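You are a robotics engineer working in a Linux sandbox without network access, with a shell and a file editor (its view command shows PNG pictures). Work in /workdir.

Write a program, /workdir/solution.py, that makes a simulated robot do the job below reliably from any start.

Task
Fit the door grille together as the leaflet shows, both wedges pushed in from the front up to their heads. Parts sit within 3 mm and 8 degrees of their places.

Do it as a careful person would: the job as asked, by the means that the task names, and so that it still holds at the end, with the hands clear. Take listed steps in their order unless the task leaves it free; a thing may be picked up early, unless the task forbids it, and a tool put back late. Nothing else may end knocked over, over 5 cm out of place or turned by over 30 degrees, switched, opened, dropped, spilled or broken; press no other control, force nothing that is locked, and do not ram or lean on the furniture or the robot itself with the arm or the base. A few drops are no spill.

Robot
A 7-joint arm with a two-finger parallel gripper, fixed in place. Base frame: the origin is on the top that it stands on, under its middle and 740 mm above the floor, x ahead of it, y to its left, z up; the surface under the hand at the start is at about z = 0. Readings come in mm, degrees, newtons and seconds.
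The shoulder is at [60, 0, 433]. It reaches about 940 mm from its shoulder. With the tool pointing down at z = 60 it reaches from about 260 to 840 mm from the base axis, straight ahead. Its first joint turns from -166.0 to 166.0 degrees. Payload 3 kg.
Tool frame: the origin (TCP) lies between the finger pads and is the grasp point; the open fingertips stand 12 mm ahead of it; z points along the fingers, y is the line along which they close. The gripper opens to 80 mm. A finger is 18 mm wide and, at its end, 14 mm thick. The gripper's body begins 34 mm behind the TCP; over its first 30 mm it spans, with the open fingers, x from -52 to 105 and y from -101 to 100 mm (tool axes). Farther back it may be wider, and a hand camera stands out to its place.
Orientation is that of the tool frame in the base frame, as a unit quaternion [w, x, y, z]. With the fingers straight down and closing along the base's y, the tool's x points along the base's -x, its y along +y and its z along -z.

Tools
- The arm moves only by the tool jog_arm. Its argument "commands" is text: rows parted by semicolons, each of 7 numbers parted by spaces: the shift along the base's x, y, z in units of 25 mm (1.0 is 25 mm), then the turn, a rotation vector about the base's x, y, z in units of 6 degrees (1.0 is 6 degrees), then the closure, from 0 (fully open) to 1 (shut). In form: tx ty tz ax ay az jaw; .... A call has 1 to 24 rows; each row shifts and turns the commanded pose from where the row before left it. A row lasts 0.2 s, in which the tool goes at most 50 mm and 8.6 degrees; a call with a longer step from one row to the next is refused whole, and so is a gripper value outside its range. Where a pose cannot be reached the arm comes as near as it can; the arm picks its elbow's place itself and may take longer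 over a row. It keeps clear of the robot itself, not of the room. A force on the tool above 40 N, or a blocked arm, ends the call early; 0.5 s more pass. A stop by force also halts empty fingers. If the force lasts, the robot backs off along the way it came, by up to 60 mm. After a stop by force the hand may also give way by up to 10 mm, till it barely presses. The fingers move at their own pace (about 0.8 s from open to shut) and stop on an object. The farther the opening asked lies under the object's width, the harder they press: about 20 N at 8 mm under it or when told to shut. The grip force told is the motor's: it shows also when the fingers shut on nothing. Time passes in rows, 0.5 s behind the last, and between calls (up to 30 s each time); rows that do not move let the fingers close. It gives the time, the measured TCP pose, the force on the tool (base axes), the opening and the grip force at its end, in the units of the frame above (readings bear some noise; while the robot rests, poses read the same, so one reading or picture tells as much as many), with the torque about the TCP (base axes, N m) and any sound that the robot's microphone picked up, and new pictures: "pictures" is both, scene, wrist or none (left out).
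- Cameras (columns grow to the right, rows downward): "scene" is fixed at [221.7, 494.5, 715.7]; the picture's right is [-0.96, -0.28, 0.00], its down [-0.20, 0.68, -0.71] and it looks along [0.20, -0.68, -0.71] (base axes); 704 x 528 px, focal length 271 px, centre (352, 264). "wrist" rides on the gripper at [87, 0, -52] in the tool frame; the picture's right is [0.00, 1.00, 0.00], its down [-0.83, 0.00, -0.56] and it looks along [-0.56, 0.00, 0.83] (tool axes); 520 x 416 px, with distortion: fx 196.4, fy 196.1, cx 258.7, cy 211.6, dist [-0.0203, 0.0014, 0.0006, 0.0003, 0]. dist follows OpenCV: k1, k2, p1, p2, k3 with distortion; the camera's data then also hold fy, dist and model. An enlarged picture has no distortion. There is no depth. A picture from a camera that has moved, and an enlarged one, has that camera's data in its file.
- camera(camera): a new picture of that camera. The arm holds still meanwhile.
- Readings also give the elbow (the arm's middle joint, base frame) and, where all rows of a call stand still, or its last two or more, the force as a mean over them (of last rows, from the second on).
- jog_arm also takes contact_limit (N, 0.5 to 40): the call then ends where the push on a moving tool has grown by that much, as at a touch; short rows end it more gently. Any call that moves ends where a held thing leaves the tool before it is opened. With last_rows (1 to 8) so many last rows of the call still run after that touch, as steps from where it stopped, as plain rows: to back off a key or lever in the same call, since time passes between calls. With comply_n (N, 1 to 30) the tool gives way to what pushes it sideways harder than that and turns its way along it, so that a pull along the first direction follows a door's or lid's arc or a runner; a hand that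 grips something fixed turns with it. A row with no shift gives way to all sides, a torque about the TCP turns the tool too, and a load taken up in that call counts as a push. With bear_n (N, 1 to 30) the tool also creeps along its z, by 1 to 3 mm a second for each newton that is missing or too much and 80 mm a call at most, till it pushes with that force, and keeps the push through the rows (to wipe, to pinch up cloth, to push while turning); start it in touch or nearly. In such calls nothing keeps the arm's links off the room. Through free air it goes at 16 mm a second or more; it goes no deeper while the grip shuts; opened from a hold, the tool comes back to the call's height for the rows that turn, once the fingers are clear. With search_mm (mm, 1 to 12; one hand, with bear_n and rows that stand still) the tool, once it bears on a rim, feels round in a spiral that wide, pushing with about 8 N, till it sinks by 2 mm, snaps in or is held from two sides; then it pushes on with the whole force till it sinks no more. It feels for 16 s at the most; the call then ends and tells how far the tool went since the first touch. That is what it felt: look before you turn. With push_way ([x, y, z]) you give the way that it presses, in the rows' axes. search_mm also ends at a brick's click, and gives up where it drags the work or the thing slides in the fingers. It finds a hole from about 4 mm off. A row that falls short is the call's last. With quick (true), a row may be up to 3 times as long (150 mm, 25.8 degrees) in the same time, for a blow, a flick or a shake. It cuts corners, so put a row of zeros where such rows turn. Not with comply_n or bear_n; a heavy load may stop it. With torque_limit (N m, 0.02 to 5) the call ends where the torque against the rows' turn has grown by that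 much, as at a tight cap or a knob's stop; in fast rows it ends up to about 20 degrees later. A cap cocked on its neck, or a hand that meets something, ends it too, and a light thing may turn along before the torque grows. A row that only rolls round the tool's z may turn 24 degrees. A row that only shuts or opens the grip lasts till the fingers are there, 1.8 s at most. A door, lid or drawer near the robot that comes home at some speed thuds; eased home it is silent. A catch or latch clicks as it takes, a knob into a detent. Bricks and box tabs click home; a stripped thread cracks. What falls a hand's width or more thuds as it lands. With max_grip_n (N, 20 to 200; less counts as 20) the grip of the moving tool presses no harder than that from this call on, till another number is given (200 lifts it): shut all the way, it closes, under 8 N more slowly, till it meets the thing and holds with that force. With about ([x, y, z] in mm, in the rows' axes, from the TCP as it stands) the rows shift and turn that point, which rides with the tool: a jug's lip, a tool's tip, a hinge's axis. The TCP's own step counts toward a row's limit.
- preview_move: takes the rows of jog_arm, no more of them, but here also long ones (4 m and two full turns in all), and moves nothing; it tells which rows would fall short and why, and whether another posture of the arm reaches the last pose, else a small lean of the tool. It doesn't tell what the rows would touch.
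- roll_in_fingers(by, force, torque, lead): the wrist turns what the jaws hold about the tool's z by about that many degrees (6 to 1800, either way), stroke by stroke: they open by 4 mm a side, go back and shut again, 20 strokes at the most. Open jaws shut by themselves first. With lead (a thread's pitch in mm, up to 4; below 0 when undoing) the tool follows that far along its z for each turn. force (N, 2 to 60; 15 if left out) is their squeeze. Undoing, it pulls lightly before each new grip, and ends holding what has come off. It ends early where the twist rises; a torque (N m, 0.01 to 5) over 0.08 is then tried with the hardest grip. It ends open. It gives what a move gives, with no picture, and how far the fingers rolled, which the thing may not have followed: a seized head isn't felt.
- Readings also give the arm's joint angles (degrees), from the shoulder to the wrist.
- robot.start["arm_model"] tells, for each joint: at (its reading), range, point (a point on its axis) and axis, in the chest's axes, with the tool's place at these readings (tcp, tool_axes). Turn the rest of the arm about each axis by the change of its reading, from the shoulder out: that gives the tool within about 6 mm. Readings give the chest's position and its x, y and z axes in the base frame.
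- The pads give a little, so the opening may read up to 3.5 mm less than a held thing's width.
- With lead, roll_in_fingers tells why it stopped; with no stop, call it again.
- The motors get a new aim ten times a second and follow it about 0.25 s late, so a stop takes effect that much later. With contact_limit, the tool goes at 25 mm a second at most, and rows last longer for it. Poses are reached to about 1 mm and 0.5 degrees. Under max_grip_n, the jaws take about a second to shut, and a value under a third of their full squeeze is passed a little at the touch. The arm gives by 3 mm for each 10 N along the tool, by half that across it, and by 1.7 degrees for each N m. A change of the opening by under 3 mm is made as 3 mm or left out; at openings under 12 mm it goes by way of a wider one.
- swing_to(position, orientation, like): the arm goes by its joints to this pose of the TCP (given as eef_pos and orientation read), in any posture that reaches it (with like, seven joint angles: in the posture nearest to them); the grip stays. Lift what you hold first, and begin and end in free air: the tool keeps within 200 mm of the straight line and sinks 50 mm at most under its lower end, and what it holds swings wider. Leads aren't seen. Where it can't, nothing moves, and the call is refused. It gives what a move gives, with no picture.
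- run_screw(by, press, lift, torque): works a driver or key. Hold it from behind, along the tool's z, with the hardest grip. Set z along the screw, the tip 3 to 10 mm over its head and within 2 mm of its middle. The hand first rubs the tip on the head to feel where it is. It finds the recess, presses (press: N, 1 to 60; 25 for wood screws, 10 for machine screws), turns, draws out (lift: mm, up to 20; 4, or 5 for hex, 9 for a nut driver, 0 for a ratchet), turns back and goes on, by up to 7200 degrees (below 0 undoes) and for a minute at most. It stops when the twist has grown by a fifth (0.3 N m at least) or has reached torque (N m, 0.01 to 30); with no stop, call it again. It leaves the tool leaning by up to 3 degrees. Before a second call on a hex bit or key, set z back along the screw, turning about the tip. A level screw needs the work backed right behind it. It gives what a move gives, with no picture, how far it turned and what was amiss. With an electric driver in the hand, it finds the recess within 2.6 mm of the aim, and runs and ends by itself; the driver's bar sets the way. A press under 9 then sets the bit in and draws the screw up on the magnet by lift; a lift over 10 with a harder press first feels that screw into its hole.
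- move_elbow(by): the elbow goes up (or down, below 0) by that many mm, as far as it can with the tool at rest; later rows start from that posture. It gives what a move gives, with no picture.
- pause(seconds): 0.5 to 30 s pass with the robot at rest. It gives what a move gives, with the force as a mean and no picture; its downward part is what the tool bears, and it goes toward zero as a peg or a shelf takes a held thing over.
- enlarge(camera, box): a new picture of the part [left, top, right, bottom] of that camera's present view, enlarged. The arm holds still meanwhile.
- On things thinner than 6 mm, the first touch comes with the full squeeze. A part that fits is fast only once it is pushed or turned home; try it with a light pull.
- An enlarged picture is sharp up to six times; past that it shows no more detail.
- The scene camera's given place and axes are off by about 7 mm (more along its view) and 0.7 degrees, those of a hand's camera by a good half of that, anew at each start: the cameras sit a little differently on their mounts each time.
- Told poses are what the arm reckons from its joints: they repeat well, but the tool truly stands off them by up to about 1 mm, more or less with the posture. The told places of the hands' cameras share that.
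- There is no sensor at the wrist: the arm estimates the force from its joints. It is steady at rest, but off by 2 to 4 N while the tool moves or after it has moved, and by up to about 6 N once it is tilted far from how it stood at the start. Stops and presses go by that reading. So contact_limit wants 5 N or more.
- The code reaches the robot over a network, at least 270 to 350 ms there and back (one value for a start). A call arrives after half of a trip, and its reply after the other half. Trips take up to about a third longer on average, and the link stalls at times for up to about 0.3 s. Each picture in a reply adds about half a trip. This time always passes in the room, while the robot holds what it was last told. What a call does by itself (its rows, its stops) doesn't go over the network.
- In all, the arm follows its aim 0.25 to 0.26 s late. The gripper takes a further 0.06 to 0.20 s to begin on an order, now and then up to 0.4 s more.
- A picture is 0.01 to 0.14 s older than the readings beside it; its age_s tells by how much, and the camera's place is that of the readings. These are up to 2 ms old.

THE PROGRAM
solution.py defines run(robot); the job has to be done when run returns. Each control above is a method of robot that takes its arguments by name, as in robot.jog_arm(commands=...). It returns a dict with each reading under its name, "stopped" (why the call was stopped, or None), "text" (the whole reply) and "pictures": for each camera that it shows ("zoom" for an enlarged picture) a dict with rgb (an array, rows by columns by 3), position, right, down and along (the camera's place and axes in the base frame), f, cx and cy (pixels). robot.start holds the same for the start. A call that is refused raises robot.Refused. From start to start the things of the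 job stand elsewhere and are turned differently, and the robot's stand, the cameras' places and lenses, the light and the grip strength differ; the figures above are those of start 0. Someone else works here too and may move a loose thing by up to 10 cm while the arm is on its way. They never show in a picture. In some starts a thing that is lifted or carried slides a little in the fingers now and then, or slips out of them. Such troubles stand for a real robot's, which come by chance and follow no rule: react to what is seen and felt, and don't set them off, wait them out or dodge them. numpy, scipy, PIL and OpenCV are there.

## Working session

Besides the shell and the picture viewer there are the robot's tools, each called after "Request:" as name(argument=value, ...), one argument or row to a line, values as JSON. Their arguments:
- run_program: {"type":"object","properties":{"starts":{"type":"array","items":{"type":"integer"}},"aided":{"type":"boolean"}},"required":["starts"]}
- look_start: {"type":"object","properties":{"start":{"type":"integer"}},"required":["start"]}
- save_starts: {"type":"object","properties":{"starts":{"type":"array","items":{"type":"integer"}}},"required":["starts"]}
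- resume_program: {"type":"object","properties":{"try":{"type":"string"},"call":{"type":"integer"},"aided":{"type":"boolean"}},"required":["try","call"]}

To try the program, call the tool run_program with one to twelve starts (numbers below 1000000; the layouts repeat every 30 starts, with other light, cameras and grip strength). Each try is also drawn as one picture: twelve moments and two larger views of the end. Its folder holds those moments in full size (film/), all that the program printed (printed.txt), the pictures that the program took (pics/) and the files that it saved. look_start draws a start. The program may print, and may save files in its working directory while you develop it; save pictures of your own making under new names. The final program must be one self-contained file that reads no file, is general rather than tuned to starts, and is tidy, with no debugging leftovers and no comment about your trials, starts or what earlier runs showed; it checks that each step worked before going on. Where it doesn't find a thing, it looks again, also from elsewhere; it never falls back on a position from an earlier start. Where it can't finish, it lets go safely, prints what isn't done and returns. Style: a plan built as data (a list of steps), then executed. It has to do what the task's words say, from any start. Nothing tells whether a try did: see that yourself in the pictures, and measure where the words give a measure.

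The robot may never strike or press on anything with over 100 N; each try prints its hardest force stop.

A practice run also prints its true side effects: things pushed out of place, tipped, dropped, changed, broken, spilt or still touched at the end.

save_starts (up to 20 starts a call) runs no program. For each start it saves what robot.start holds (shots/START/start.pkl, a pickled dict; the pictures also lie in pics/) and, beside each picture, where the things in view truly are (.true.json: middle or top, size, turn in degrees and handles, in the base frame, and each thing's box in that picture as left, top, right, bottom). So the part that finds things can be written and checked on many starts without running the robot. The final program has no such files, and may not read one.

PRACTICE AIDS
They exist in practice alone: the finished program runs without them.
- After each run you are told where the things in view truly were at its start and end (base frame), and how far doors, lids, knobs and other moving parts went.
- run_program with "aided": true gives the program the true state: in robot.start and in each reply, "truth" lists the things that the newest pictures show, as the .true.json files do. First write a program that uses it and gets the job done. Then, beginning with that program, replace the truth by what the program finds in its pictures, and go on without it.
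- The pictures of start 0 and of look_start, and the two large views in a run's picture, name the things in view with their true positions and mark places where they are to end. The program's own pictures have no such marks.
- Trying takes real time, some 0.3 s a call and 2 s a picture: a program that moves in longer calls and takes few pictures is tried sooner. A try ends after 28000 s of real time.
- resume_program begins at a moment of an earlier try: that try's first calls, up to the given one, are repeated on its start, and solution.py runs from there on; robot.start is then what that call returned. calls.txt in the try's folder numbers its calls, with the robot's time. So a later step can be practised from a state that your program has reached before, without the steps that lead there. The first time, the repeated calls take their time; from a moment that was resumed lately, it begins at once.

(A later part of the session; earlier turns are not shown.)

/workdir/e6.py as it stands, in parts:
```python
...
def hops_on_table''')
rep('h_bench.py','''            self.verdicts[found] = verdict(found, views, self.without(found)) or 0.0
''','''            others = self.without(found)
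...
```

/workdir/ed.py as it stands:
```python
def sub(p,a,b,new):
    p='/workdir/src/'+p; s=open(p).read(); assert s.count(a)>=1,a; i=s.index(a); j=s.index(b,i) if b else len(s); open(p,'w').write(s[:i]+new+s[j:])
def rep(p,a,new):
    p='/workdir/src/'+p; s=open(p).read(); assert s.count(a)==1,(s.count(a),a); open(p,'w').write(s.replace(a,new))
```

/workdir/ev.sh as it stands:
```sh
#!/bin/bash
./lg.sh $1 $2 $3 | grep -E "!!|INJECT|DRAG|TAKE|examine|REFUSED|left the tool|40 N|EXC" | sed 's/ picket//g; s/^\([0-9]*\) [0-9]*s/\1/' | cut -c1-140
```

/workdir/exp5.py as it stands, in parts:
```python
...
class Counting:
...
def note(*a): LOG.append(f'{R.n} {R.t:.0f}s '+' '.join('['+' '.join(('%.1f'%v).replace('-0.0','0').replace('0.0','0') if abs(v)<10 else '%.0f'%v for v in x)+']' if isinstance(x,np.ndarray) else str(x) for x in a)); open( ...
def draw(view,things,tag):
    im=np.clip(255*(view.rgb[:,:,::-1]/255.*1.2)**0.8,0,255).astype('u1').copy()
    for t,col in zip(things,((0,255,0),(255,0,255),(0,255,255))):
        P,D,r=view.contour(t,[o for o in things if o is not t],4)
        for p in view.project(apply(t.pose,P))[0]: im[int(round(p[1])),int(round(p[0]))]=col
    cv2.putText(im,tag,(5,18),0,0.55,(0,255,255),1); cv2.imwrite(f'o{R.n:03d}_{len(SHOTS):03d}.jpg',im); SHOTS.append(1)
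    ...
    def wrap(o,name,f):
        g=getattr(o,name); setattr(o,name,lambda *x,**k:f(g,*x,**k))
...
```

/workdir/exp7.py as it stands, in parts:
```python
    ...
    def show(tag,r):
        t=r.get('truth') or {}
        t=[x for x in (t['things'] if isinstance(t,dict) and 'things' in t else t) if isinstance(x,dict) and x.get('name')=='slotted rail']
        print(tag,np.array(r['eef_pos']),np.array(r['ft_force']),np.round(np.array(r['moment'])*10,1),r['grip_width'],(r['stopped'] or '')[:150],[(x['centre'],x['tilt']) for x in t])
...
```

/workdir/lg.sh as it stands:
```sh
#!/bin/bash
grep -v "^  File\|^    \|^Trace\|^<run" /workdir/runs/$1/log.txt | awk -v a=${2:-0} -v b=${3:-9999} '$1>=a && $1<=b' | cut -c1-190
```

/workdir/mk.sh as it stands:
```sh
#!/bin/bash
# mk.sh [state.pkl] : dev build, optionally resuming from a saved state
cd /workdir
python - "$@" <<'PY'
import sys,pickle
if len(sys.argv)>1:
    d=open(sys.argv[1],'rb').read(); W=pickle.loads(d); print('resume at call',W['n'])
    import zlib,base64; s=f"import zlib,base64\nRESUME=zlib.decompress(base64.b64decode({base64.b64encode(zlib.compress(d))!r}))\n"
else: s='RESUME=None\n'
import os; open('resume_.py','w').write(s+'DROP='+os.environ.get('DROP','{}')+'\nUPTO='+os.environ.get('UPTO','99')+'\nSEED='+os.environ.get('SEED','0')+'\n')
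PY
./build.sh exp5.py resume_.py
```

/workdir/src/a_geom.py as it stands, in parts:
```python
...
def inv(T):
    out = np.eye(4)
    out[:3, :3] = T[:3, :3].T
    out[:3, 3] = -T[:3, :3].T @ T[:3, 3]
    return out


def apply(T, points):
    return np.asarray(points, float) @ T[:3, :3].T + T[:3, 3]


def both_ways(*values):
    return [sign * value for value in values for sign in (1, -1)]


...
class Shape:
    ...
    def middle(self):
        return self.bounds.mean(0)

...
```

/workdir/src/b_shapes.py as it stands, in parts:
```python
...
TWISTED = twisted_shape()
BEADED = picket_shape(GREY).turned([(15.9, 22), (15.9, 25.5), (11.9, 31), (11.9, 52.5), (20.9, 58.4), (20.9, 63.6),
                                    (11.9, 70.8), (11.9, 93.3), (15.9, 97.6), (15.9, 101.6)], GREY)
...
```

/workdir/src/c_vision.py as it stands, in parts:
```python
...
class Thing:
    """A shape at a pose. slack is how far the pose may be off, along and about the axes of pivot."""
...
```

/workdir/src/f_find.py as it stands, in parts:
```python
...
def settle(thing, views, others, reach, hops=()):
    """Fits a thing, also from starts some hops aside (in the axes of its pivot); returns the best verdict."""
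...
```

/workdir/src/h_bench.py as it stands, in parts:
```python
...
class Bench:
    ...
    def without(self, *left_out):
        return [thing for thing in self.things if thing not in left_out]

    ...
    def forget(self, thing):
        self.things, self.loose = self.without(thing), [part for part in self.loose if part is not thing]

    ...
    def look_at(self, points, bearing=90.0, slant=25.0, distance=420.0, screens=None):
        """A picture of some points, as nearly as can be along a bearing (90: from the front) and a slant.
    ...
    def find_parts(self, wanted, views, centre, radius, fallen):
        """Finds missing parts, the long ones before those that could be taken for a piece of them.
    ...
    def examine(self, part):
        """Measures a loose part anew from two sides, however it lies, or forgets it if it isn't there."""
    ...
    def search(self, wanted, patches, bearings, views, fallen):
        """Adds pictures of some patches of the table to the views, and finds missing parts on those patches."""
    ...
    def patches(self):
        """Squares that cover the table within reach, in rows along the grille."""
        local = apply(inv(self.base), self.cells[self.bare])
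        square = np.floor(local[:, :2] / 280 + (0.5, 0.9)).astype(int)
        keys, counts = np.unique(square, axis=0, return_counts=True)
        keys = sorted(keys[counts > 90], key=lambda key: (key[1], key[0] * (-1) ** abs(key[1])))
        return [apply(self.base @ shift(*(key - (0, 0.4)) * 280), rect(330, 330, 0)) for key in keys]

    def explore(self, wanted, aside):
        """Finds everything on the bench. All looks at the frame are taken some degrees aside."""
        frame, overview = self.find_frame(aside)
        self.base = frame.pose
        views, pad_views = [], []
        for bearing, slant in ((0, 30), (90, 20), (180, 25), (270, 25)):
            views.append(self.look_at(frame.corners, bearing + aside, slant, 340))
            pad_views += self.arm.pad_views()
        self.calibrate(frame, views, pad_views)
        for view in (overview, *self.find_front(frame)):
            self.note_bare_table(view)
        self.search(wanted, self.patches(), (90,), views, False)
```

```bash
cd /workdir; cat src/i_choose.py; cat exp5.py; cat d74.py d48.py d35.py
```

```text
# ---------------------------------------------------------------------------
# Choosing a part, a grip and a place to set something down
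# ---------------------------------------------------------------------------

STROKES = np.array([15, 30, 50, 75, 100, 125, 150, 180, 220])   # lengths by which a part may be dragged


@dataclass(eq=False)
class Move:
    """A part, the grip to take it with, and the pose to bring it to. If that isn't its seat, laid is how it will lie.

    With a grip of no width, the part is not lifted but dragged along under the shut finger tips."""
    cost: float
    part: Thing
    grip: Grip
    goal: np.ndarray = None
    laid: Thing = None


def cheapest(moves):
    return min(filter(None, moves), key=lambda move: move.cost, default=None)


def half_in(part, seat):
    """Whether a loose part is on its way into a seat."""
    return np.linalg.norm(part.middle - apply(seat, part.shape.middle)) < 30


def crowds(other, part):
    """Whether a thing lies so near a part that it may be in the hand's way."""
    return np.linalg.norm((other.cloud - part.middle)[:, :2], axis=1).min() < 160


def nearest_rest(part):
    """The way to rest on the table that is most like a part's pose, and the place that leads to that pose."""
    kind = KINDS[part.name]
    rest = max(filter(None, (kind.laid, *kind.fallen)), key=lambda rest: rest.pose[2, :3] @ part.pose[2, :3])
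    return rest, part.pose @ inv(rest.pose)


def touches(part):
    """Ways to put the shut finger tips on top of a part, at its middle or towards an end."""
    level = shift(*part.middle) @ turn(Z, yaw_of(nearest_rest(part)[1]))
    points = apply(inv(level) @ part.pose, part.shape.skin[:, 0])
    end = points[:, 0].max() - 7
    for along in (0, *both_ways(end / 2, end)) if KINDS[part.name].long else (0,):
        top = points[np.linalg.norm(points[:, :2] - (along, 0), axis=1) < 11, 2].max(initial=0)
        for yaw, tilt in product(ROUND, (0, *both_ways(12, 22, 35, 45, 52))):
            tool = level @ shift(along, 0, top) @ turn(Z, yaw) @ turn(Y, tilt) @ DOWN @ shift(9 * np.sign(tilt), 0, -12)
            yield Grip(inv(part.pose) @ tool, inv(part.pose) @ tool, 0, 2 + abs(tilt) / 20, 0)


def odd_grips(part):
    """Makeshift grips that close level across a part however it lies, to carry it as it is."""
    rest, off = nearest_rest(part)
    landing = rest.tipped(twist(turn(Z, -yaw_of(off)) @ off)[3:], 1)
    points = apply(part.pose, np.r_[part.shape.skin[:, 0], part.shape.corners])
    length = np.ptp(points[:, :2], axis=0).max()
    yaws, offsets = ((0, 180), (length / 6, length / 3.4)) if KINDS[part.name].long else (ROUND, (length / 5,))
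    for yaw, tilt, along, up in product(yaws, (0, -22, 22, 36, 48), (0, *both_ways(*offsets)), (0, 3, 7)):
        tool = shift(*part.middle + up * Z) @ turn(Z, yaw_of(off) + yaw) @ shift(along) @ turn(Y, tilt) @ DOWN
        x, y, z = apply(shift(z=3.5) @ inv(tool), points).T
        passed, padded = (np.abs(x) < 11) & (z < 15), (np.abs(x) < 8) & (z > -6) & (z < 10)
        if padded.sum() < 10 or np.ptp(y[passed]) > 60 or z.min() < -30:
            continue
        width, ends = np.ptp(y[padded]), np.array([y[padded].min(), y[padded].max()])
        touches = [np.c_[x, z][padded & (np.abs(y - end) < 0.7)].mean(0) for end in ends]
        askew, beyond = np.linalg.norm(touches[0] - touches[1]) / width, 2 * np.abs(y[passed] - ends.mean()).max() - width
        if askew < 0.5 and beyond < 12:
            pose = inv(part.pose) @ tool @ shift(0, ends.mean(), -3.5)
            yield Grip(pose, pose, width, 5 + 10 * askew + beyond / 2 + up / 3 + abs(tilt) / 20 + abs(along) / 15, 10,
                       beyond, landing)


class Chooser:
    """Rates ways of taking and leaving a part among some things. Barred tool poses are left out."""

    def __init__(self, bench, things, part, grips, barred):
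        self.arm, self.things = bench.arm, [thing for thing in things if thing is not part]
        self.room = bench.room(self.things)
        self.part, self.kind, self.barred, self.known = part, KINDS[part.name], barred, {}
        self.grips = sorted(grips, key=lambda grip: grip.cost)

    def toll(self, way, opening, watched):
        """The toll on a way of the hand. It grips at the second pose and looks from the third at a pose watched."""
        key = (np.round(way, 2) + 0.0).tobytes(), opening
            barred = any((apart(way[1], other) < (8, 12)).all() for other in self.barred)
            self.known[key] = math.inf if barred else self.room.toll(way, opening)
            if self.known[key] < math.inf:
                self.arm.lens.told = way[2] @ self.arm.camera
                skin = self.kind.shape.skin[::1 + len(self.kind.shape.skin) // 60, 0]
                self.known[key] += 8 * self.arm.lens.hidden(apply(watched, skin), self.things).mean()

    def at_rest(self, pose, grip, leaving=False):
        """The toll on taking the part from a pose on the bench, or on leaving it there."""
        tool, opening = (pose @ grip.settled, grip.parting) if leaving else (pose @ grip.pose, grip.opening)
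        if tool[2, 2] > 0.3:
            return math.inf
        lever = np.linalg.norm((apply(pose, self.kind.shape.middle) - tool[:3, 3])[:2])
        return (self.toll([shift(z=self.kind.rise) @ tool, tool, self.kind.backed(tool)], opening, pose)
                + max(lever - 45, 0))

    def at_seat(self, seat, grip):
        poses = [seat @ shift(*offset) for offset in (Z * self.kind.drop, *self.kind.entries[::-1])]
        way = [pose @ grip.pose for pose in poses]
        return self.toll([self.kind.backed(way[0]), *way], grip.opening, poses[1])

    def takes(self, pose):
        """The moves that take the part up from a pose, plain grips first."""
        return (Move(cost, self.part, grip) for grip in self.grips
                if (cost := grip.cost + self.at_rest(pose, grip)) < math.inf)

    def can_take(self):
        return any(self.takes(self.part.pose))

    def to_seat(self, pose, seat):
        """The best move from a pose to a seat; None if there is none."""
        best = Move(math.inf, self.part, None)
        goals = sorted((apart(pose, seat @ turn(Z, yaw))[1] / 120, yaw) for yaw in self.kind.turns)
        for grip in self.grips:
            if grip.cost < best.cost and not grip.landing:
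                taken = grip.cost + self.at_rest(pose, grip)
                for cost, yaw in goals:
                    goal = seat @ turn(Z, yaw)
                    if taken + cost < best.cost and (total := taken + cost + self.at_seat(goal, grip)) < best.cost:
                        best = Move(total, self.part, grip, goal)
        return best if best.grip else None

    def to_spot(self, spots, onward):
        """A good move to a spot. For a rest, spots lists (cost, place); onward tells what it costs to go on from there."""
        takes, moves = sorted(self.takes(self.part.pose), key=lambda take: take.cost), []
        plain = [take for take in takes if self.kind.laid and not take.grip.landing]
        for take in (*plain[:3], *[take for take in takes if take.grip.landing][:3]):
            rest = take.grip.landing or self.kind.laid
            options = (replace(take, cost=take.cost + cost + toll + onward(place @ rest.pose),
                               goal=place @ rest.release, laid=rest.thing(self.kind.name, place))
                       for cost, place in spots(rest)
                       if (toll := self.at_rest(place @ rest.release, take.grip, True)) < math.inf)
            moves += islice((move for move in options if move.cost < math.inf), 8)
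        return cheapest(moves)

    def to_slide(self, slides, onward):
        """A good way to drag the part by one of some slides, each a cost, a shift and how the part will lie then.

        The finger tips have to lead, for a part would swing round in front of them."""
        pose, takes = self.part.pose, sorted(self.takes(self.part.pose), key=lambda take: take.cost)

        def pulls(cost, way, laid):
            for take in takes:
                tool = pose @ take.grip.pose
                lead = (apply(tool, 12 * Z) - self.part.middle) * (1, 1, 0)
                if np.linalg.norm(lead - max(lead @ unit(way), 0) * unit(way)) < 10 + 0.2 * np.linalg.norm(lead):
                    sunk = shift(z=min(laid.middle[2] - self.part.middle[2], 0)) @ tool
                    toll = self.toll([shift(*way) @ sunk, shift(*0.3 * way) @ sunk, tool], 0, pose)
                    if toll < math.inf:
                        yield Move(cost + take.cost / 2 + toll, self.part, take.grip, shift(*way) @ pose, laid)

        moves = filter(None, (cheapest(islice(pulls(*slide), 4)) for slide in slides))
        return cheapest(replace(move, cost=move.cost + onward(move.laid)) for move in islice(moves, 8))


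class Planner:
    """Finds the next move for the first of the steps still to do, with odd grips if need be."""

    def __init__(self, bench, steps, barred, odd):
        self.bench, self.steps, self.barred, self.odd = bench, steps, barred, odd

    def chooser(self, part, things, as_it_lies=True):
        grips = [*KINDS[part.name].grips, *(odd_grips(part) if self.odd and as_it_lies else ())]
        return Chooser(self.bench, things, part, grips, self.barred)

    def last_step(self, part):
        return [step for step in self.steps if step.kind.name == part.name][-1]

    def foresee(self, step):
        """The things that stay where they are, as they will stand when it is a step's turn."""
        things = self.bench.without(*self.bench.loose)
        for earlier in self.steps[:self.steps.index(step)]:
            things.append(Thing(earlier.kind.name, earlier.kind.shape, earlier.seat_among(things)))
        return things

    def aside(self, part, spared=()):
        """A move that sets a part down, well away from those spared, where it can be taken in its turn; or None."""
        step = self.last_step(part)
        things = self.foresee(step)
        later, seat = self.chooser(part, [*things, *self.bench.loose], False), step.seat_among(things)

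        def onward(pose):
            if any(crowds(replace(part, pose=pose), other) for other in spared):
                return math.inf
            if move := later.to_seat(pose, seat):
                return move.cost
            turning_over = cheapest(take for take in later.takes(pose) if pose[2, 2] < 0.9 and step.kind.laid)
            return 30 + turning_over.cost if turning_over else math.inf

        return self.chooser(part, self.bench.things).to_spot(cache(lambda rest: self.bench.spots(part, rest)), onward)

    def drag(self, part):
        """A move that drags a part to where it can be taken, or at least away from tall things; None if none does."""
        bench, (rest, off), others = self.bench, nearest_rest(part), self.bench.without(part)
        cloud, yaw, slides = bench.room(others).cloud, yaw_of(off), []
        tall = cKDTree(cloud[cloud[:, 2] > 45, :2])
        for bearing in (yaw, yaw + 180, *yaw_of(bench.base) + np.arange(0, 360, 30)):
            way = apply(turn(Z, bearing), X)
            for length in STROKES[STROKES <= bench.free_run(part, way, STROKES[-1])]:
                laid = rest.thing(part.name, shift(*(part.middle + length * way)[:2]) @ turn(Z, yaw))
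                cramped = (120 - tall.query(laid.cloud[::5, :2])[0]).clip(0).mean()
                if bench.on_table(laid.middle + 50 * way):
                    slides.append((cramped / 2 + length / 50 + awkwardness(laid.middle), length * way, laid))
        slides.sort(key=lambda slide: slide[0])

        def onward(laid):
            chooser = self.chooser(laid, others)
            return next((take.cost for take in chooser.takes(laid.pose)), 30)

        return Chooser(bench, others, part, touches(part), self.barred).to_slide(slides, onward)

    def make_room(self, part):
        """A move that sets aside a neighbour which keeps the hand off a part; None if there is none."""
        if self.chooser(part, self.bench.things).can_take():
            return None
        near = [other for other in self.bench.loose
                if other is not part and KINDS[other.name].laid and crowds(other, part)]
        near.sort(key=lambda other: np.linalg.norm(other.middle - part.middle))
        for group in (*([other] for other in near), near):
            if self.chooser(part, self.bench.without(*group)).can_take():
                if move := next(filter(None, (self.aside(other, [part]) for other in group)), None):
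                    return move
        return None

    def next_move(self):
        """A move that makes way, or else one to the step's seat; None if there is neither."""
        step, things = self.steps[0], self.bench.things
        for part in self.bench.loose:
            later = self.last_step(part)
            if later.kind is not step.kind and not self.chooser(part, self.foresee(later)).can_take():
                if move := self.aside(part) or self.make_room(part):
                    return move
        seat = step.seat_among(things)
        parts = [part for part in self.bench.loose if part.name == step.kind.name]
        parts = [part for part in parts if half_in(part, seat)] or parts
        return (cheapest(self.chooser(part, things, False).to_seat(part.pose, seat) for part in parts)
                or cheapest(map(self.aside, parts)) or cheapest(map(self.make_room, parts))
                or cheapest(self.drag(part) for part in parts if self.odd and not half_in(part, seat)))


# ---- dev wrapper ----
import pickle,time,os,traceback,resource
np.set_printoptions(precision=1,suppress=True,linewidth=200)
LOG=[]; SHOTS=[]; TRUTH=[]; print0=print
def print(*a): note('!!',*a)
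def flat(t):
    if isinstance(t,dict): return [t] if 'name' in t else [x for v in t.values() for x in flat(v)]
    return [x for v in t for x in flat(v)] if isinstance(t,(list,tuple)) else []
class Counting:
    def __init__(s,r,n=0): s.r=r; s.start=r.start; s.Refused=r.Refused; s.n=n; s.t=0; s.last=None
    def __getattr__(s,k):
        def call(**kw):
            s.n+=1
            try: rep=getattr(s.r,k)(**kw)
            except s.Refused as e: note('REFUSED',k,str(e)[:150]); raise
            s.t=rep.get('time_s',s.t); s.last=rep
            if rep.get('truth'): TRUTH[:]=flat(rep['truth'])
            if rep.get('stopped'): note('  stop:',str(rep['stopped'])[11:60],np.array(rep['ft_force']))
            if k=='preview_move' and 'fall short' in rep['text']: note('  preview:',rep['text'][:160])
            return rep
        return call
def note(*a): LOG.append(f'{R.n} {R.t:.0f}s '+' '.join('['+' '.join(('%.1f'%v).replace('-0.0','0').replace('0.0','0') if abs(v)<10 else '%.0f'%v for v in x)+']' if isinstance(x,np.ndarray) else str(x) for x in a)); open('log.txt','a').write(LOG[-1]+'\n')
def draw(view,things,tag):
    im=np.clip(255*(view.rgb[:,:,::-1]/255.*1.2)**0.8,0,255).astype('u1').copy()
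    for t,col in zip(things,((0,255,0),(255,0,255),(0,255,255))):
        P,D,r=view.contour(t,[o for o in things if o is not t],4)
        for p in view.project(apply(t.pose,P))[0]: im[int(round(p[1])),int(round(p[0]))]=col
    cv2.putText(im,tag,(5,18),0,0.55,(0,255,255),1); cv2.imwrite(f'o{R.n:03d}_{len(SHOTS):03d}.jpg',im); SHOTS.append(1)
SHAPES={k.name:k.shape for k in (*KINDS.values(),GRILLE_FRAME,LEAFLET_STAND,*HOLDERS)}; SHAPES['stand']=STAND
def save(J,name):
    b,a=J.bench,J.arm
    pickle.dump(dict(start=J.start0,n=R.n,things=[(t.name,t.pose,t.slack,t.pivot) for t in b.things],loose=[b.things.index(t) for t in b.loose],
        fitted={PLAN.index(s):b.things.index(t) for s,t in J.fitted.items()},base=b.base,planes=b.planes,bare=b.bare,votes=b.votes,mount=a.mount.pose,colour=a.mount.table_colour,
        cam=a.camera_readings,aim=a.aim,pose=a.pose,joints=a.joints,opening=a.opening,width=a.width,barred=J.barred,hunches=[(t.name,t.pose,t.slack,t.pivot) for t in b.hunches],truth=list(TRUTH)),open(name,'wb'))
def restore(J,W):
    b,a=J.bench,J.arm; b.things=[Thing(n,SHAPES[n],p,s,v) for n,p,s,v in W['things']]; b.loose=[b.things[i] for i in W['loose']]
    J.fitted={PLAN[k]:b.things[i] for k,i in W['fitted'].items()}; b.base,b.planes,b.bare=W['base'],W['planes'],W['bare']; b.votes=W['votes']; b.hunches=[Thing(n,SHAPES[n],p,s,v) for n,p,s,v in W.get('hunches',())]
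    a.mount.pose,a.mount.table_colour,a.camera_readings,a.aim,a.pose,a.joints,a.opening,a.width,J.barred=(W[k] for k in 'mount colour cam aim pose joints opening width barred'.split())
def instrument(J):
    b,a=J.bench,J.arm; V=[]; globals()['Bench']=lambda arm:(b.__init__(arm),b)[1]
    def wrap(o,name,f):
        g=getattr(o,name); setattr(o,name,lambda *x,**k:f(g,*x,**k))
    def view(g,*x):
        v=g(*x); V.append(v); del V[:-2]; VIEWS.append((R.n,a.pose,a.width,a.joints)); return v
    def confirm(g,part):
        p=part.pose; V.clear(); LAST[0]=None; ex=b.examine; b.examine=lambda q:None
        try: r=g(part)
        finally: b.examine=ex
        note(' confirm',part.name,r,'%.2f'%LAST[1],twist(inv(p)@LAST[0].pose),*tru(LAST[0]))
        for v in V: draw(v,[LAST[0]],'confirm')
        if not r: b.examine(part)
        return r
    def feel(g,base,in_base):
        p=base.pose; ln=a.line
        def line(*x,**k):
            r=ln(*x,**k); note('  touch',twist(inv(p@in_base)@J.carried.pose),'F',a.force); return r
        a.line=line
        try: g(base,in_base)
        finally: a.line=ln
        note(' feel',twist(inv(p)@base.pose))
    wrap(J,'feel_for_middle',feel)
    def take(g,m):
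        note('TAKE',m.part.name,m.part.middle.round(),'cost %.1f tilt %.0f'%(m.cost,angle((m.part.pose@m.grip.pose)[:3,2],-Z)),'makeshift'*bool(m.grip.landing),*(('to',m.goal[:2,3]) if m.laid else ())); g(m); note(' width',a.width)
    def drag(g,m):
        L=inv(b.base); tool=L@m.part.pose@m.grip.pose
        note('DRAG',m.part.name,apply(L,m.part.middle),'to',apply(L,m.laid.middle),'tool',tool[:3,3],tool[:3,2],'cost %.0f'%m.cost); g(m)
    def wipe(g,way,f):
        p=a.pose; g(way,f); note(' wiped',(inv(b.base)@p)[:3,3],(inv(b.base)@a.pose)[:3,3],'F',a.force)
    wrap(J,'drag',drag); wrap(a,'wipe',wipe)
    def tru(p):
        c=[t for t in TRUTH if t['name']==p.name]
        if not c: return ()
        t=min(c,key=lambda t:np.linalg.norm(t['centre']-p.middle)); return ('TRUE',t['centre']-p.middle,'tilt %d/%d'%(t['tilt'],angle(p.pose[:3,2],Z)))
    def settle_(t,*x,**k):
        r=settle0(t,*x,**k); LAST[:]=[t,r]; return r
    settle0=settle; LAST=[None,0]; globals()['settle']=settle_
    def sight(g,base=None):
        V.clear(); n=0; h=b.held; before=h.pose; LAST[0]=None
        try: return g(base)
        finally:
            part=replace(h,pose=a.pose@h.pose); G=b.named(base.name)[0].pose if base else None
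            free=twist(inv(a.pose@before@h.pivot)@LAST[0].pose@h.pivot)[[0,2,4]] if LAST[0] else '-'
            note(' sight %.2f'%(verdict(part,V[n:],b.things) or 0),'free %.2f'%LAST[1],free,'hand',twist(inv(h.pivot)@J.move.grip.settled@h.pose@h.pivot)[[0,1,2,4]],*(('base',twist(inv(G)@base.pose)[[0,1,5]]) if base else ()),*tru(part))
            for v in V[n:]: draw(v,[part]+([base] if base else []),'sight')
    def press(g,step,base,in_base):
        try: g(step,base,in_base)
        finally:
            if b.held: note(' pressed',twist(inv(base.pose@in_base)@J.carried.pose),'F',a.force)
    def look_over(g,step,views):
        r=g(step,views); p=J.fitted[step]; note(' look_over',step.what[:14],r and twist(inv(p.pose)@r.pose)[:3],'%.2f'%(verdict(p,views,b.without(p)) or 0),*tru(p))
        for v in views: draw(v,[p],'over')
        return r
    wrap(J,'press_home',press); wrap(J,'look_over',look_over)
    def complete(g,step):
        if not b.held or a.width<6: save(J,f'state{R.n:03d}.pkl')
        if time.process_time()>1100: raise SystemError('cpu')
        if len(J.fitted)>=UPTO: raise SystemError('enough')
        note('STEP',step.what,'cpu',round(time.process_time())); return g(step)
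    def find(g,wanted,*x,**k):
        if time.process_time()>1100: raise SystemError('cpu')
        r=g(wanted,*x,**k)
        if wanted and J.move: note(' find',[w.name[:6] for w in wanted],*[x for t in r for x in (t.name[:6],apply(inv(b.base),t.middle),*tru(t))])
        return r
    def examine(g,part):
        n=len(b.phantoms); g(part); p=part if len(b.phantoms)>n else b.things[-1]
        note(' examine',part.name,'PHANTOM' if p is part else '%.2f'%(verdict(p,V,b.without(p)) or 0),apply(inv(b.base),p.middle),*tru(p))
        for v in V: draw(v,[p],'examine')
    rng=np.random.default_rng(int(abs(a.pose[:3,3].sum())*10)+R.n+SEED); dropped=Counter()
    FUSE=[None]
    def grasp(g,part):
        g(part); FUSE[0]=None
        if rng.random()<DROP.get(part.name,DROP.get('all',0))*0.3**dropped[len(J.fitted)]: FUSE[0]=int(rng.integers(4,34))+4*('picket' in part.name)
    def lose(go_on):
        FUSE[0]=None; dropped[len(J.fitted)]+=1; note('INJECT',b.held.name,apply(inv(b.base),a.pose[:3,3])); a.opening=a.width+14
        with suppress(Slip): go_on()
        a.aim=a.pose; a.jaws(0); raise Slip()
    def jog(g,steps,**o):
        if FUSE[0] is None or not b.held or a.opening>0: return g(steps,**o)
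        k=FUSE[0]; FUSE[0]-=len(steps)
        if k>=len(steps): return g(steps,**o)
        FUSE[0]=None
        if k and not g(steps[:k],**o): return False
        lose(lambda:g((list(steps[k:k+2])+[np.zeros(6)]*2)[:3]))
    def swing(g,last):
        if FUSE[0] is None or not b.held or a.opening>0: return g(last)
        k=FUSE[0]/14; FUSE[0]-=14
        if k>=1: return g(last)
        FUSE[0]=None; first=a.joints; k=min(max(k,0.03),0.95); g(first+k*(last-first))
        nxt=a.chain.forward(first+min(1,k+20/np.abs(last-first).max())*(last-first))[0]
        lose(lambda:a.line(nxt,pace=30))
    def disarm(g,*x): FUSE[0]=None; return g(*x)
    wrap(J,'grasp',grasp); wrap(a,'jog',jog); wrap(J,'let_go',disarm); wrap(J,'feel_for_middle',disarm)
    wrap(b,'examine',examine); wrap(a,'swing',swing)
    wrap(a,'view',view); wrap(b,'confirm',confirm); wrap(J,'take',take); wrap(J,'sight',sight); wrap(J,'advance',complete); wrap(b,'find',find)
def run(robot):
    global R,VIEWS; VIEWS=[]
    W=pickle.loads(RESUME) if RESUME else None
    R=Counting(robot,W['n'] if W else 0)
    if W: R.start=W['start']
    J=Job(R); J.start0={k:v for k,v in R.start.items() if k!='truth'}
    if W: restore(J,W); J.explore=lambda *a:None
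    instrument(J)
    try: J.run()
    except Exception as e: note('EXC',repr(e)); print0(LOG[-1]); open('log.txt','a').write(traceback.format_exc())
    save(J,'state_end.pkl'); pickle.dump(VIEWS,open('views.pkl','wb'))
    print0(sum('!!' in l for l in LOG),'setbacks',len(J.fitted),'fitted; t',R.t,'cpu',round(time.process_time()),'MB',resource.getrusage(0).ru_maxrss//1024)
from d48 import *
for d in sys.argv[1:]:
    d='runs/'+d; st=sorted(glob.glob(d+'/state[0-9][0-9][0-9].pkl'))[0]; n=int(st[-7:-4])
    J,vs=views_at(d,0,n,os.path.basename(st)); b=J.bench; L=inv(b.base)
    VW=[v for v in vs if v.n>=22]
    ex=[int(l.split()[0]) for l in open(d+'/log.txt') if 'examine' in l and int(l.split()[0])<=n]
    vs=[v for v in vs if not any(e-3<=v.n<=e for e in ex)]
    for v in vs: v.scenery=None
    cal=[v for v in vs if v.n<20 and 'zoom' in v.name and abs(v.f[0])<600]
    b.things=b.things[:3]; b.loose=[]
    use=cal+[v for v in vs if v.n>22 and 'zoom' in v.name]
    row=[]
    for x in (-345,-290,-235):
        for k in (TWISTED_PICKET,BEADED_PICKET):
            t=k.rests[0].thing(k.name,b.base@shift(x,35)); u=[v for v in use if support(v,t,b.things)[2]>0.3]
            s=settle(t,u,b.things,4,hops_on_table(t)); S=np.array([support(v,t,b.things) for v in u]); row.append('%.2f(%d: %.2f %.2f)'%(s,len(u),*S[:,:2].mean(0)))
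    print(d[5:].ljust(12),' | '.join(' '.join(row[i:i+2]) for i in (0,2,4)))
from d35 import *
def views_at(d,lo,hi,state):
    J,fs,view=bench_of(d,state); VW=pickle.load(open(d+'/views.pkl','rb')); out=[]
    for k,(n,pose,w,j) in enumerate(VW):
        if lo<=n<=hi: v=view(fs[k],w); v.scenery=list(J.bench.things); v.n=n; out.append(v)
    return J,out
def state_before(d,n): return max(os.path.basename(f) for f in glob.glob(d+'/state[0-9][0-9][0-9].pkl') if int(f[-7:-4])<n)
def pm(v,k): return cv2.cvtColor((v.paints[k]*255).astype('u1'),8)
if __name__=='__main__':
  ims=[]
  for d,lo,hi,name in (('runs/028_start1',348,351,'bud finial'),('runs/028_start4',129,131,'beaded picket')):
    J,vs=views_at(d,lo,hi,state_before(d,lo)); b=J.bench; p=[t for t in b.loose if t.name==name][0]; o=b.without(p)
    print(settle(p,vs,o,4,hops_on_table(p)),[np.round(support(v,p,o),2) for v in vs])
    for v in vs:
        pts=apply(p.pose,p.shape.skin[:,0]); vis=~v.hidden(pts,b.things)&v.shows(v.project(pts)[0]); c=v.colours-v.mount.table_colour
        print(np.percentile(c[v.index(pts[vis])],[10,50,90],axis=0))
        ims+=[overlay(v,[p],1.1,others=o),pm(v,GREY),pm(v,TABLE)]
  tile(ims,3)
from dev import *
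from types import SimpleNamespace as NS
def bench_of(d,state='state_end.pkl'):
    W=pickle.load(open(f'{d}/{state}','rb')); m=Mount((1,)*6,W['mount'],W['colour']); cam=untwist(np.median(W['cam'],0))
    vs=[]
    for f in sorted(glob.glob(d+'/pics/*.png'),key=lambda f:int(os.path.basename(f).split('_')[0])):
        if '/000_' in f: continue
        vs.append(f)
    def view(f,w=80):
        v=View(load(f),m); v.name=os.path.basename(f); v.hand=[Thing('h',hand_shape(w),v.told@inv(cam))]; return v
    J=Job(NS(start=W['start'])); b,a=J.bench,J.arm
    SHAPES={k.name:k.shape for k in (*KINDS.values(),GRILLE_FRAME,LEAFLET_STAND,*HOLDERS)}; SHAPES['stand']=STAND
    b.things=[Thing(n,SHAPES[n],p,s,v) for n,p,s,v in W['things']]; b.loose=[b.things[i] for i in W['loose']]
    J.fitted={PLAN[k]:b.things[i] for k,i in W['fitted'].items()}; b.base,b.planes,b.bare,b.votes=W['base'],W['planes'],W['bare'],W.get('votes'); J.truth=W.get('truth')
    b.hunches=[Thing(n,SHAPES[n],p,s,v) for n,p,s,v in W.get('hunches',())]
    a.mount=m; a.lens.mount=m; a.camera_readings,a.aim,a.pose,a.joints,a.opening,a.width,J.barred=(W[k] for k in 'cam aim pose joints opening width barred'.split())
    return J,vs,view
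if __name__=='__main__':
  ims=[]
  for s in (5,8):
    J,fs,view=bench_of(f'runs/025_start{s}'); b=J.bench; vs=[view(f) for f in fs[-4:]]
    T={5:(21,-646,133),8:(506,-7,-125)}[s]; rest=LEAFLET_STAND.rests[0]; t=rest.thing('l',shift(*T[:2])@turn(Z,T[2]))
    print(s,'true',settle(t,vs,b.things,10),[np.round(support(v,t,b.things),2) for v in vs],t.middle,yaw_of(t.pose))
    for k in (1,4):
        print([(round(float(p),2),pl[:2,3].round()) for p,pl in proposals(vs[:k],b.things,rest,b.places(b.base[:3,3],450,8),yaw_of(b.base),5)])
        print([(round(float(sc),2),th.middle.round(),round(yaw_of(th.pose))) for sc,th in b.sightings(LEAFLET_STAND,[rest],vs[:k],b.base[:3,3],450,1)])
    v=vs[1]; ims+=[overlay(v,[t],gain=1),cv2.cvtColor((v.paints[PAPER]*255).astype('u1'),8)]
    pts=apply(t.pose,LEAFLET.skin[::20,0]); print(np.percentile((v.colours-v.mount.table_colour)[v.index(pts)],[25,50,75],axis=0))
  tile(ims,2)
```

```bash
cd /workdir; export OMP_NUM_THREADS=1 OPENBLAS_NUM_THREADS=1; cp -r src src_bak12; python d74.py 036_start13 036_start15 036_start16 036_start18 036_start19; ./ev.sh 036_start16 | head -40; cat dev.py; ls runs | tail -40
```

```text
036_start13  0.39(1: 0.46 0.85) 0.41(1: 0.49 0.83) | 0.41(2: 0.35 0.78) 0.37(2: 0.35 0.81) | 0.25(2: 0.32 0.60) 0.45(2: 0.56 0.72)
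036_start15  0.39(1: 0.47 0.84) 0.39(1: 0.52 0.75) | 0.41(2: 0.34 0.73) 0.41(2: 0.35 0.82) | 0.25(2: 0.32 0.70) 0.50(2: 0.53 0.79)
036_start16  0.49(1: 0.58 0.85) 0.44(1: 0.54 0.82) | 0.45(2: 0.37 0.73) 0.43(2: 0.39 0.79) | 0.19(3: 0.25 0.41) 0.40(3: 0.42 0.49)
036_start18  0.47(1: 0.56 0.84) 0.42(1: 0.53 0.80) | 0.40(2: 0.36 0.80) 0.38(2: 0.38 0.80) | 0.23(2: 0.31 0.62) 0.50(2: 0.60 0.74)
036_start19  0.43(1: 0.50 0.85) 0.43(1: 0.54 0.79) | 0.49(1: 0.55 0.89) 0.46(1: 0.56 0.82) | 0.15(3: 0.23 0.43) 0.28(3: 0.38 0.51)
44  examine twisted 0.29 [57 -86 39] TRUE [159 -331 56] tilt 0/115
52  examine twisted 0.37 [3.1 -144 7.0] TRUE [80 -334 88] tilt 0/89
71  examine twisted PHANTOM [-170 396 38] TRUE [339 171 57] tilt 0/118
86 EXC SystemError('cpu')
import json,glob,sys,pickle,time,os
for _f in sorted(glob.glob('/workdir/src/*.py')): exec(compile(open(_f).read(),_f,'exec'))
from ortho import load,tile,ortho
np.set_printoptions(precision=2,suppress=True,linewidth=180)
def overlay(view,things,gain=1.5,sc=1,spacing=3,others=(),col=(0,255,0)):
    im=np.clip(255*(view.rgb[:,:,::-1]/255.*gain)**0.8,0,255).astype('u1')
    im=cv2.resize(im,None,fx=sc,fy=sc,interpolation=cv2.INTER_CUBIC)
    for t in things:
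        P,D,r=view.contour(t,[o for o in (*things,*others) if o is not t],spacing/sc)
        px=(view.project(apply(t.pose,P))[0]+0.5)*sc-0.5
        for p in px: im[int(round(p[1])),int(round(p[0]))]=col
    return im
def label(im,s):
    cv2.putText(im,str(s),(5,18),0,0.55,(0,255,255),1); return im
SH={'twisted picket':TWISTED,'beaded picket':BEADED,'slotted rail':SLOTTED,'cap rail':CAP,'copper ring':RING,'brass wedge':WEDGE,'ball finial':BALL,'bud finial':BUD,'leaflet':LEAFLET}
def truth(s):
    T=json.load(open(f'/workdir/shots/{s%30}/pics/000_scene.true.json'))['things']
    out=[]
    for t in T:
        if t['name'] in SH:
            sh=SH[t['name']]; p=shift(*t['centre'][:2],t['centre'][2]-sh.bounds[1,2]/2)@turn(Z,t['yaw'])
            if t['name']=='slotted rail' and t['tilt']>20: p=shift(*t['centre'])@turn(Z,t['yaw'])@turn(X,-t['tilt'])@shift(z=-4)
            out.append(Thing(t['name'],sh,p))
    b=[t for t in out if t.name=='beaded picket'][0]; F=shift(z=-8)@b.pose@shift(235,-35)
    if not any(t.name=='leaflet' for t in out): out.append(Thing('leaflet',LEAFLET,F@shift(-100,287)))
    return [Thing('frame',FRAME,F),Thing('rack',RACK,F@shift(-290,35)),Thing('tray',TRAY,F@shift(-280,-95)),Thing('rest',REST,F@shift(0,-131))]+out
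DATA={int(d.split('start')[1]):d for d in glob.glob('/workdir/runs/01[12]_start*')}
def views_of(s,mount):
    d=DATA[s]; log,F=pickle.load(open(d+'/log.pkl','rb')); out=[]
    for f in sorted(glob.glob(d+'/pics/*.png')):
        if '000_' in f: continue
        v=View(load(f),mount); v.name=os.path.basename(f)[:-4]
        k=min(range(len(log)),key=lambda i:np.abs(log[i][1]-v.told).sum()+1e-6*i)
        v.tool=log[k][0]; v.width=log[k][3]; v.hand=[Thing('hand',hand_shape(v.width),v.tool)]; out.append(v)
    return out
028_start10
028_start3
028_start4
028_start6
028_start9
029_start4
030_start11
030_start12
030_start16
030_start2
030_start4
030_start5
030_start6
031_start5
032_start5
033_start13
033_start14
033_start15
033_start17
033_start18
033_start19
034_start0
034_start1
034_start10
034_start14
034_start15
034_start3
034_start9
035_start0
035_start13
035_start14
035_start15
035_start17
035_start18
036_start12
036_start13
036_start15
036_start16
036_start18
036_start19
```

```bash
cd /workdir; export OMP_NUM_THREADS=1 OPENBLAS_NUM_THREADS=1; cat > e1.py <<'E'
from ed import *
rep('h_bench.py','''    def explore(self, wanted, aside):''','''    def sort_out(self, wanted):
        """Finds the tall parts anew in pictures from the side, for from above their kinds look alike."""
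        tall = [part for part in self.loose if part.middle[2] > 70]
        if tall:
            around = np.concatenate([part.corners + way for part in tall for way in both_ways(50 * self.base[:3, 0])])
            views = [self.look_at(around, bearing, 55, 300) for bearing in (70, 110)]
            for part in tall:
                self.forget(part)
            for part in self.find_parts(wanted, views, around.mean(0), np.ptp(around[:, :2], axis=0).max() / 2 + 40, False):
                self.examine(part)

    def explore(self, wanted, aside):''')
rep('h_bench.py','''        self.search(wanted, self.patches(), (90,), views, False)
''','''        self.search(wanted, self.patches(), (90,), views, False)
        self.sort_out(wanted)
''')
rep('../exp5.py','''    wrap(b,'examine',examine);''','''    def sort_out(g,wanted):
        L=inv(b.base); show=lambda:[x for t in b.loose if 'picket' in t.name for x in (t.name[:6],apply(L,t.middle))]
        note('sort before',*show()); V.clear(); ex=b.examine; b.examine=lambda q:note(' doubtful',q.name)
        try: g(wanted)
        finally: b.examine=ex
        note('sort after',*show()); P=[t for t in b.loose if 'picket' in t.name]
        for v in V: draw(v,P,'sort')
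        for t in P: note(' scores',*['%.2f'%settle(Thing('',s,t.pose,t.slack,t.pivot),V,b.without(t),3) for s in (TWISTED,BEADED)])
    wrap(b,'sort_out',sort_out)
    wrap(b,'examine',examine);''')
E
python e1.py; UPTO=0 ./mk.sh
```

```text
2493 solution.py
```

Request:
run_program(
  starts=[16,19,13,2,8],
  aided=true,
)

```text
start 16: the program ran to its end; ended at 109 s after 40 calls; force stops 0; side effects: none; picture: runs/037_start16/film.png
truly, at the start (base frame, mm): twisted picket middle [442.0, -710.0, 95.0], turned 135.0 degrees; ball finial middle [315.0, -212.0, 21.0], turned -65.0 degrees; beaded picket middle [364.0, -633.0, 95.0], turned 135.0 degrees; bud finial middle [103.0, -420.0, 22.0], turned 10.0 degrees; twisted picket middle [403.0, -672.0, 95.0], turned 135.0 degrees; ball finial middle [212.0, -129.0, 21.0], turned 31.0 degrees; copper ring middle [538.0, -580.0, 29.0], turned 135.0 degrees; copper ring middle [495.0, -622.0, 29.0], turned 135.0 degrees; copper ring middle [481.0, -523.0, 29.0], turned 135.0 degrees; copper ring middle [439.0, -566.0, 29.0], turned 135.0 degrees; slotted rail middle [234.0, -353.0, 10.0], turned 141.0 degrees; cap rail middle [334.0, -330.0, 16.0], turned 137.0 degrees; brass wedge middle [39.0, -223.0, 10.0], turned 107.0 degrees; brass wedge middle [148.0, -216.0, 10.0], turned 105.0 degrees
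truly, at the end (base frame, mm): twisted picket middle [442.0, -710.0, 95.0], turned 135.0 degrees; ball finial middle [315.0, -212.0, 21.0], turned -65.0 degrees; beaded picket middle [364.0, -633.0, 95.0], turned 135.0 degrees; bud finial middle [103.0, -420.0, 22.0], turned 10.0 degrees; twisted picket middle [403.0, -672.0, 95.0], turned 135.0 degrees; ball finial middle [212.0, -129.0, 21.0], turned 31.0 degrees; copper ring middle [538.0, -580.0, 29.0], turned 135.0 degrees; copper ring middle [495.0, -622.0, 29.0], turned 135.0 degrees; copper ring middle [481.0, -523.0, 29.0], turned 135.0 degrees; copper ring middle [439.0, -566.0, 29.0], turned 135.0 degrees; slotted rail middle [234.0, -353.0, 10.0], turned 141.0 degrees; cap rail middle [334.0, -330.0, 16.0], turned 137.0 degrees; brass wedge middle [39.0, -223.0, 10.0], turned 107.0 degrees; brass wedge middle [148.0, -216.0, 10.0], turned 105.0 degrees
40 108s EXC SystemError('enough')
0 setbacks 0 fitted; t 108.0 cpu 63 MB 336

start 19: the program ran to its end; ended at 127 s after 46 calls; force stops 0; side effects: none; picture: runs/037_start19/film.png
truly, at the start (base frame, mm): twisted picket middle [442.0, -710.0, 95.0], turned 135.0 degrees; ball finial middle [219.0, -568.0, 21.0], turned 33.0 degrees; beaded picket middle [364.0, -633.0, 95.0], turned 135.0 degrees; bud finial middle [185.0, -329.0, 22.0], turned -97.0 degrees; twisted picket middle [403.0, -672.0, 95.0], turned 135.0 degrees; ball finial middle [-45.0, -200.0, 21.0], turned 55.0 degrees; copper ring middle [538.0, -580.0, 29.0], turned 135.0 degrees; copper ring middle [495.0, -622.0, 29.0], turned 135.0 degrees; copper ring middle [481.0, -523.0, 29.0], turned 135.0 degrees; copper ring middle [439.0, -566.0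, 29.0], turned 135.0 degrees; slotted rail middle [292.0, -372.0, 16.0], turned 135.0 degrees; cap rail middle [337.0, -327.0, 16.0], turned 135.0 degrees; brass wedge middle [219.0, -221.0, 10.0], turned 131.0 degrees; brass wedge middle [175.0, -80.0, 10.0], turned 112.0 degrees; leaflet middle [-32.0, -602.0, 133.0], turned 134.0 degrees
truly, at the end (base frame, mm): twisted picket middle [442.0, -710.0, 95.0], turned 135.0 degrees; ball finial middle [219.0, -568.0, 21.0], turned 33.0 degrees; beaded picket middle [364.0, -633.0, 95.0], turned 135.0 degrees; bud finial middle [185.0, -329.0, 22.0], turned -97.0 degrees; twisted picket middle [403.0, -672.0, 95.0], turned 135.0 degrees; ball finial middle [-45.0, -200.0, 21.0], turned 55.0 degrees; copper ring middle [538.0, -580.0, 29.0], turned 135.0 degrees; copper ring middle [495.0, -622.0, 29.0], turned 135.0 degrees; copper ring middle [481.0, -523.0, 29.0], turned 135.0 degrees; copper ring middle [439.0, -566.0, 29.0], turned 135.0 degrees; slotted rail middle [292.0, -372.0, 16.0], turned 135.0 degrees; cap rail middle [337.0, -327.0, 16.0], turned 135.0 degrees; brass wedge middle [219.0, -221.0, 10.0], turned 131.0 degrees; brass wedge middle [175.0, -80.0, 10.0], turned 112.0 degrees
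46 126s EXC SystemError('enough')
0 setbacks 0 fitted; t 125.9 cpu 72 MB 337

start 13: the program ran to its end; ended at 112 s after 42 calls; force stops 0; side effects: none; picture: runs/037_start13/film.png
truly, at the start (base frame, mm): twisted picket middle [815.0, 10.0, 95.0], turned 180.0 degrees; ball finial middle [260.0, -120.0, 21.0], turned -140.0 degrees; beaded picket middle [705.0, 10.0, 95.0], turned -180.0 degrees; bud finial middle [295.0, 240.0, 22.0], turned -165.0 degrees; twisted picket middle [760.0, 10.0, 95.0], turned 180.0 degrees; ball finial middle [270.0, 2.0, 21.0], turned 145.0 degrees; copper ring middle [790.0, 170.0, 29.0], turned 180.0 degrees; copper ring middle [790.0, 110.0, 29.0], turned 180.0 degrees; copper ring middle [710.0, 170.0, 29.0], turned 180.0 degrees; copper ring middle [710.0, 110.0, 29.0], turned 180.0 degrees; slotted rail middle [497.0, 139.0, 16.0], turned -167.0 degrees; cap rail middle [470.0, 207.0, 16.0], turned 180.0 degrees; brass wedge middle [294.0, 152.0, 10.0], turned 167.0 degrees; brass wedge middle [203.0, 234.0, 10.0], turned -175.0 degrees
truly, at the end (base frame, mm): twisted picket middle [815.0, 10.0, 95.0], turned 180.0 degrees; ball finial middle [260.0, -120.0, 21.0], turned -140.0 degrees; beaded picket middle [705.0, 10.0, 95.0], turned -180.0 degrees; bud finial middle [295.0, 240.0, 22.0], turned -165.0 degrees; twisted picket middle [760.0, 10.0, 95.0], turned 180.0 degrees; ball finial middle [270.0, 2.0, 21.0], turned 145.0 degrees; copper ring middle [790.0, 170.0, 29.0], turned 180.0 degrees; copper ring middle [790.0, 110.0, 29.0], turned 180.0 degrees; copper ring middle [710.0, 170.0, 29.0], turned 180.0 degrees; copper ring middle [710.0, 110.0, 29.0], turned 180.0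 degrees; slotted rail middle [497.0, 139.0, 16.0], turned -167.0 degrees; cap rail middle [470.0, 207.0, 16.0], turned 180.0 degrees; brass wedge middle [294.0, 152.0, 10.0], turned 167.0 degrees; brass wedge middle [203.0, 234.0, 10.0], turned -175.0 degrees; leaflet middle [538.0, -158.0, 133.0], turned 173.0 degrees
42 112s EXC SystemError('enough')
0 setbacks 0 fitted; t 111.6 cpu 70 MB 301

start 2: the program ran to its end; ended at 127 s after 48 calls; force stops 0; side effects: none; picture: runs/037_start2/film.png
truly, at the start (base frame, mm): twisted picket middle [815.0, -190.0, 95.0], turned 180.0 degrees; ball finial middle [535.0, -258.0, 21.0], turned -45.0 degrees; beaded picket middle [705.0, -190.0, 95.0], turned -180.0 degrees; bud finial middle [286.0, -76.0, 22.0], turned -146.0 degrees; twisted picket middle [760.0, -190.0, 95.0], turned 180.0 degrees; ball finial middle [367.0, -284.0, 21.0], turned 134.0 degrees; copper ring middle [790.0, -30.0, 29.0], turned 180.0 degrees; copper ring middle [790.0, -90.0, 29.0], turned 180.0 degrees; copper ring middle [710.0, -30.0, 29.0], turned 180.0 degrees; copper ring middle [710.0, -90.0, 29.0], turned 180.0 degrees; slotted rail middle [483.0, -88.0, 11.0], turned 178.0 degrees; cap rail middle [470.0, 7.0, 16.0], turned 180.0 degrees; brass wedge middle [417.0, 69.0, 10.0], turned -42.0 degrees; brass wedge middle [208.0, -76.0, 10.0], turned 164.0 degrees; leaflet middle [539.0, -423.0, 133.0], turned -179.0 degrees; dust mask middle [-5.0, -440.0, 32.0], turned 171.0 degrees
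truly, at the end (base frame, mm): twisted picket middle [815.0, -190.0, 95.0], turned 180.0 degrees; ball finial middle [535.0, -258.0, 21.0], turned -45.0 degrees; beaded picket middle [705.0, -190.0, 95.0], turned -180.0 degrees; bud finial middle [286.0, -76.0, 22.0], turned -146.0 degrees; twisted picket middle [760.0, -190.0, 95.0], turned 180.0 degrees; ball finial middle [367.0, -284.0, 21.0], turned 134.0 degrees; copper ring middle [790.0, -30.0, 29.0], turned 180.0 degrees; copper ring middle [790.0, -90.0, 29.0], turned 180.0 degrees; copper ring middle [710.0, -30.0, 29.0], turned 180.0 degrees; copper ring middle [710.0, -90.0, 29.0], turned 180.0 degrees; slotted rail middle [483.0, -88.0, 11.0], turned 178.0 degrees; cap rail middle [470.0, 7.0, 16.0], turned 180.0 degrees; brass wedge middle [417.0, 69.0, 10.0], turned -42.0 degrees; brass wedge middle [208.0, -76.0, 10.0], turned 164.0 degrees
48 126s EXC SystemError('enough')
0 setbacks 0 fitted; t 126.1 cpu 68 MB 340

start 8: the program ran to its end; ended at 158 s after 53 calls; force stops 0; side effects: none; picture: runs/037_start8/film.png
truly, at the start (base frame, mm): twisted picket middle [711.0, 442.0, 95.0], turned -135.0 degrees; ball finial middle [248.0, 360.0, 21.0], turned 134.0 degrees; beaded picket middle [633.0, 364.0, 95.0], turned -135.0 degrees; bud finial middle [438.0, 286.0, 22.0], turned 90.0 degrees; twisted picket middle [672.0, 403.0, 95.0], turned -135.0 degrees; ball finial middle [161.0, 267.0, 21.0], turned 139.0 degrees; copper ring middle [580.0, 537.0, 29.0], turned -135.0 degrees; copper ring middle [622.0, 495.0, 29.0], turned -135.0 degrees; copper ring middle [523.0, 481.0, 29.0], turned -135.0 degrees; copper ring middle [566.0, 438.0, 29.0], turned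 -135.0 degrees; slotted rail middle [372.0, 294.0, 16.0], turned -135.0 degrees; cap rail middle [327.0, 337.0, 16.0], turned -135.0 degrees; brass wedge middle [236.0, 106.0, 10.0], turned -140.0 degrees; brass wedge middle [271.0, 152.0, 10.0], turned -119.0 degrees
truly, at the end (base frame, mm): twisted picket middle [711.0, 442.0, 95.0], turned -135.0 degrees; ball finial middle [248.0, 360.0, 21.0], turned 134.0 degrees; beaded picket middle [633.0, 364.0, 95.0], turned -135.0 degrees; bud finial middle [438.0, 286.0, 22.0], turned 90.0 degrees; twisted picket middle [672.0, 403.0, 95.0], turned -135.0 degrees; ball finial middle [161.0, 267.0, 21.0], turned 139.0 degrees; copper ring middle [580.0, 537.0, 29.0], turned -135.0 degrees; copper ring middle [622.0, 495.0, 29.0], turned -135.0 degrees; copper ring middle [523.0, 481.0, 29.0], turned -135.0 degrees; copper ring middle [566.0, 438.0, 29.0], turned -135.0 degrees; slotted rail middle [372.0, 294.0, 16.0], turned -135.0 degrees; cap rail middle [327.0, 337.0, 16.0], turned -135.0 degrees; brass wedge middle [236.0, 106.0, 10.0], turned -140.0 degrees; brass wedge middle [271.0, 152.0, 10.0], turned -119.0 degrees
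53 158s EXC SystemError('enough')
0 setbacks 0 fitted; t 157.6 cpu 88 MB 350
```

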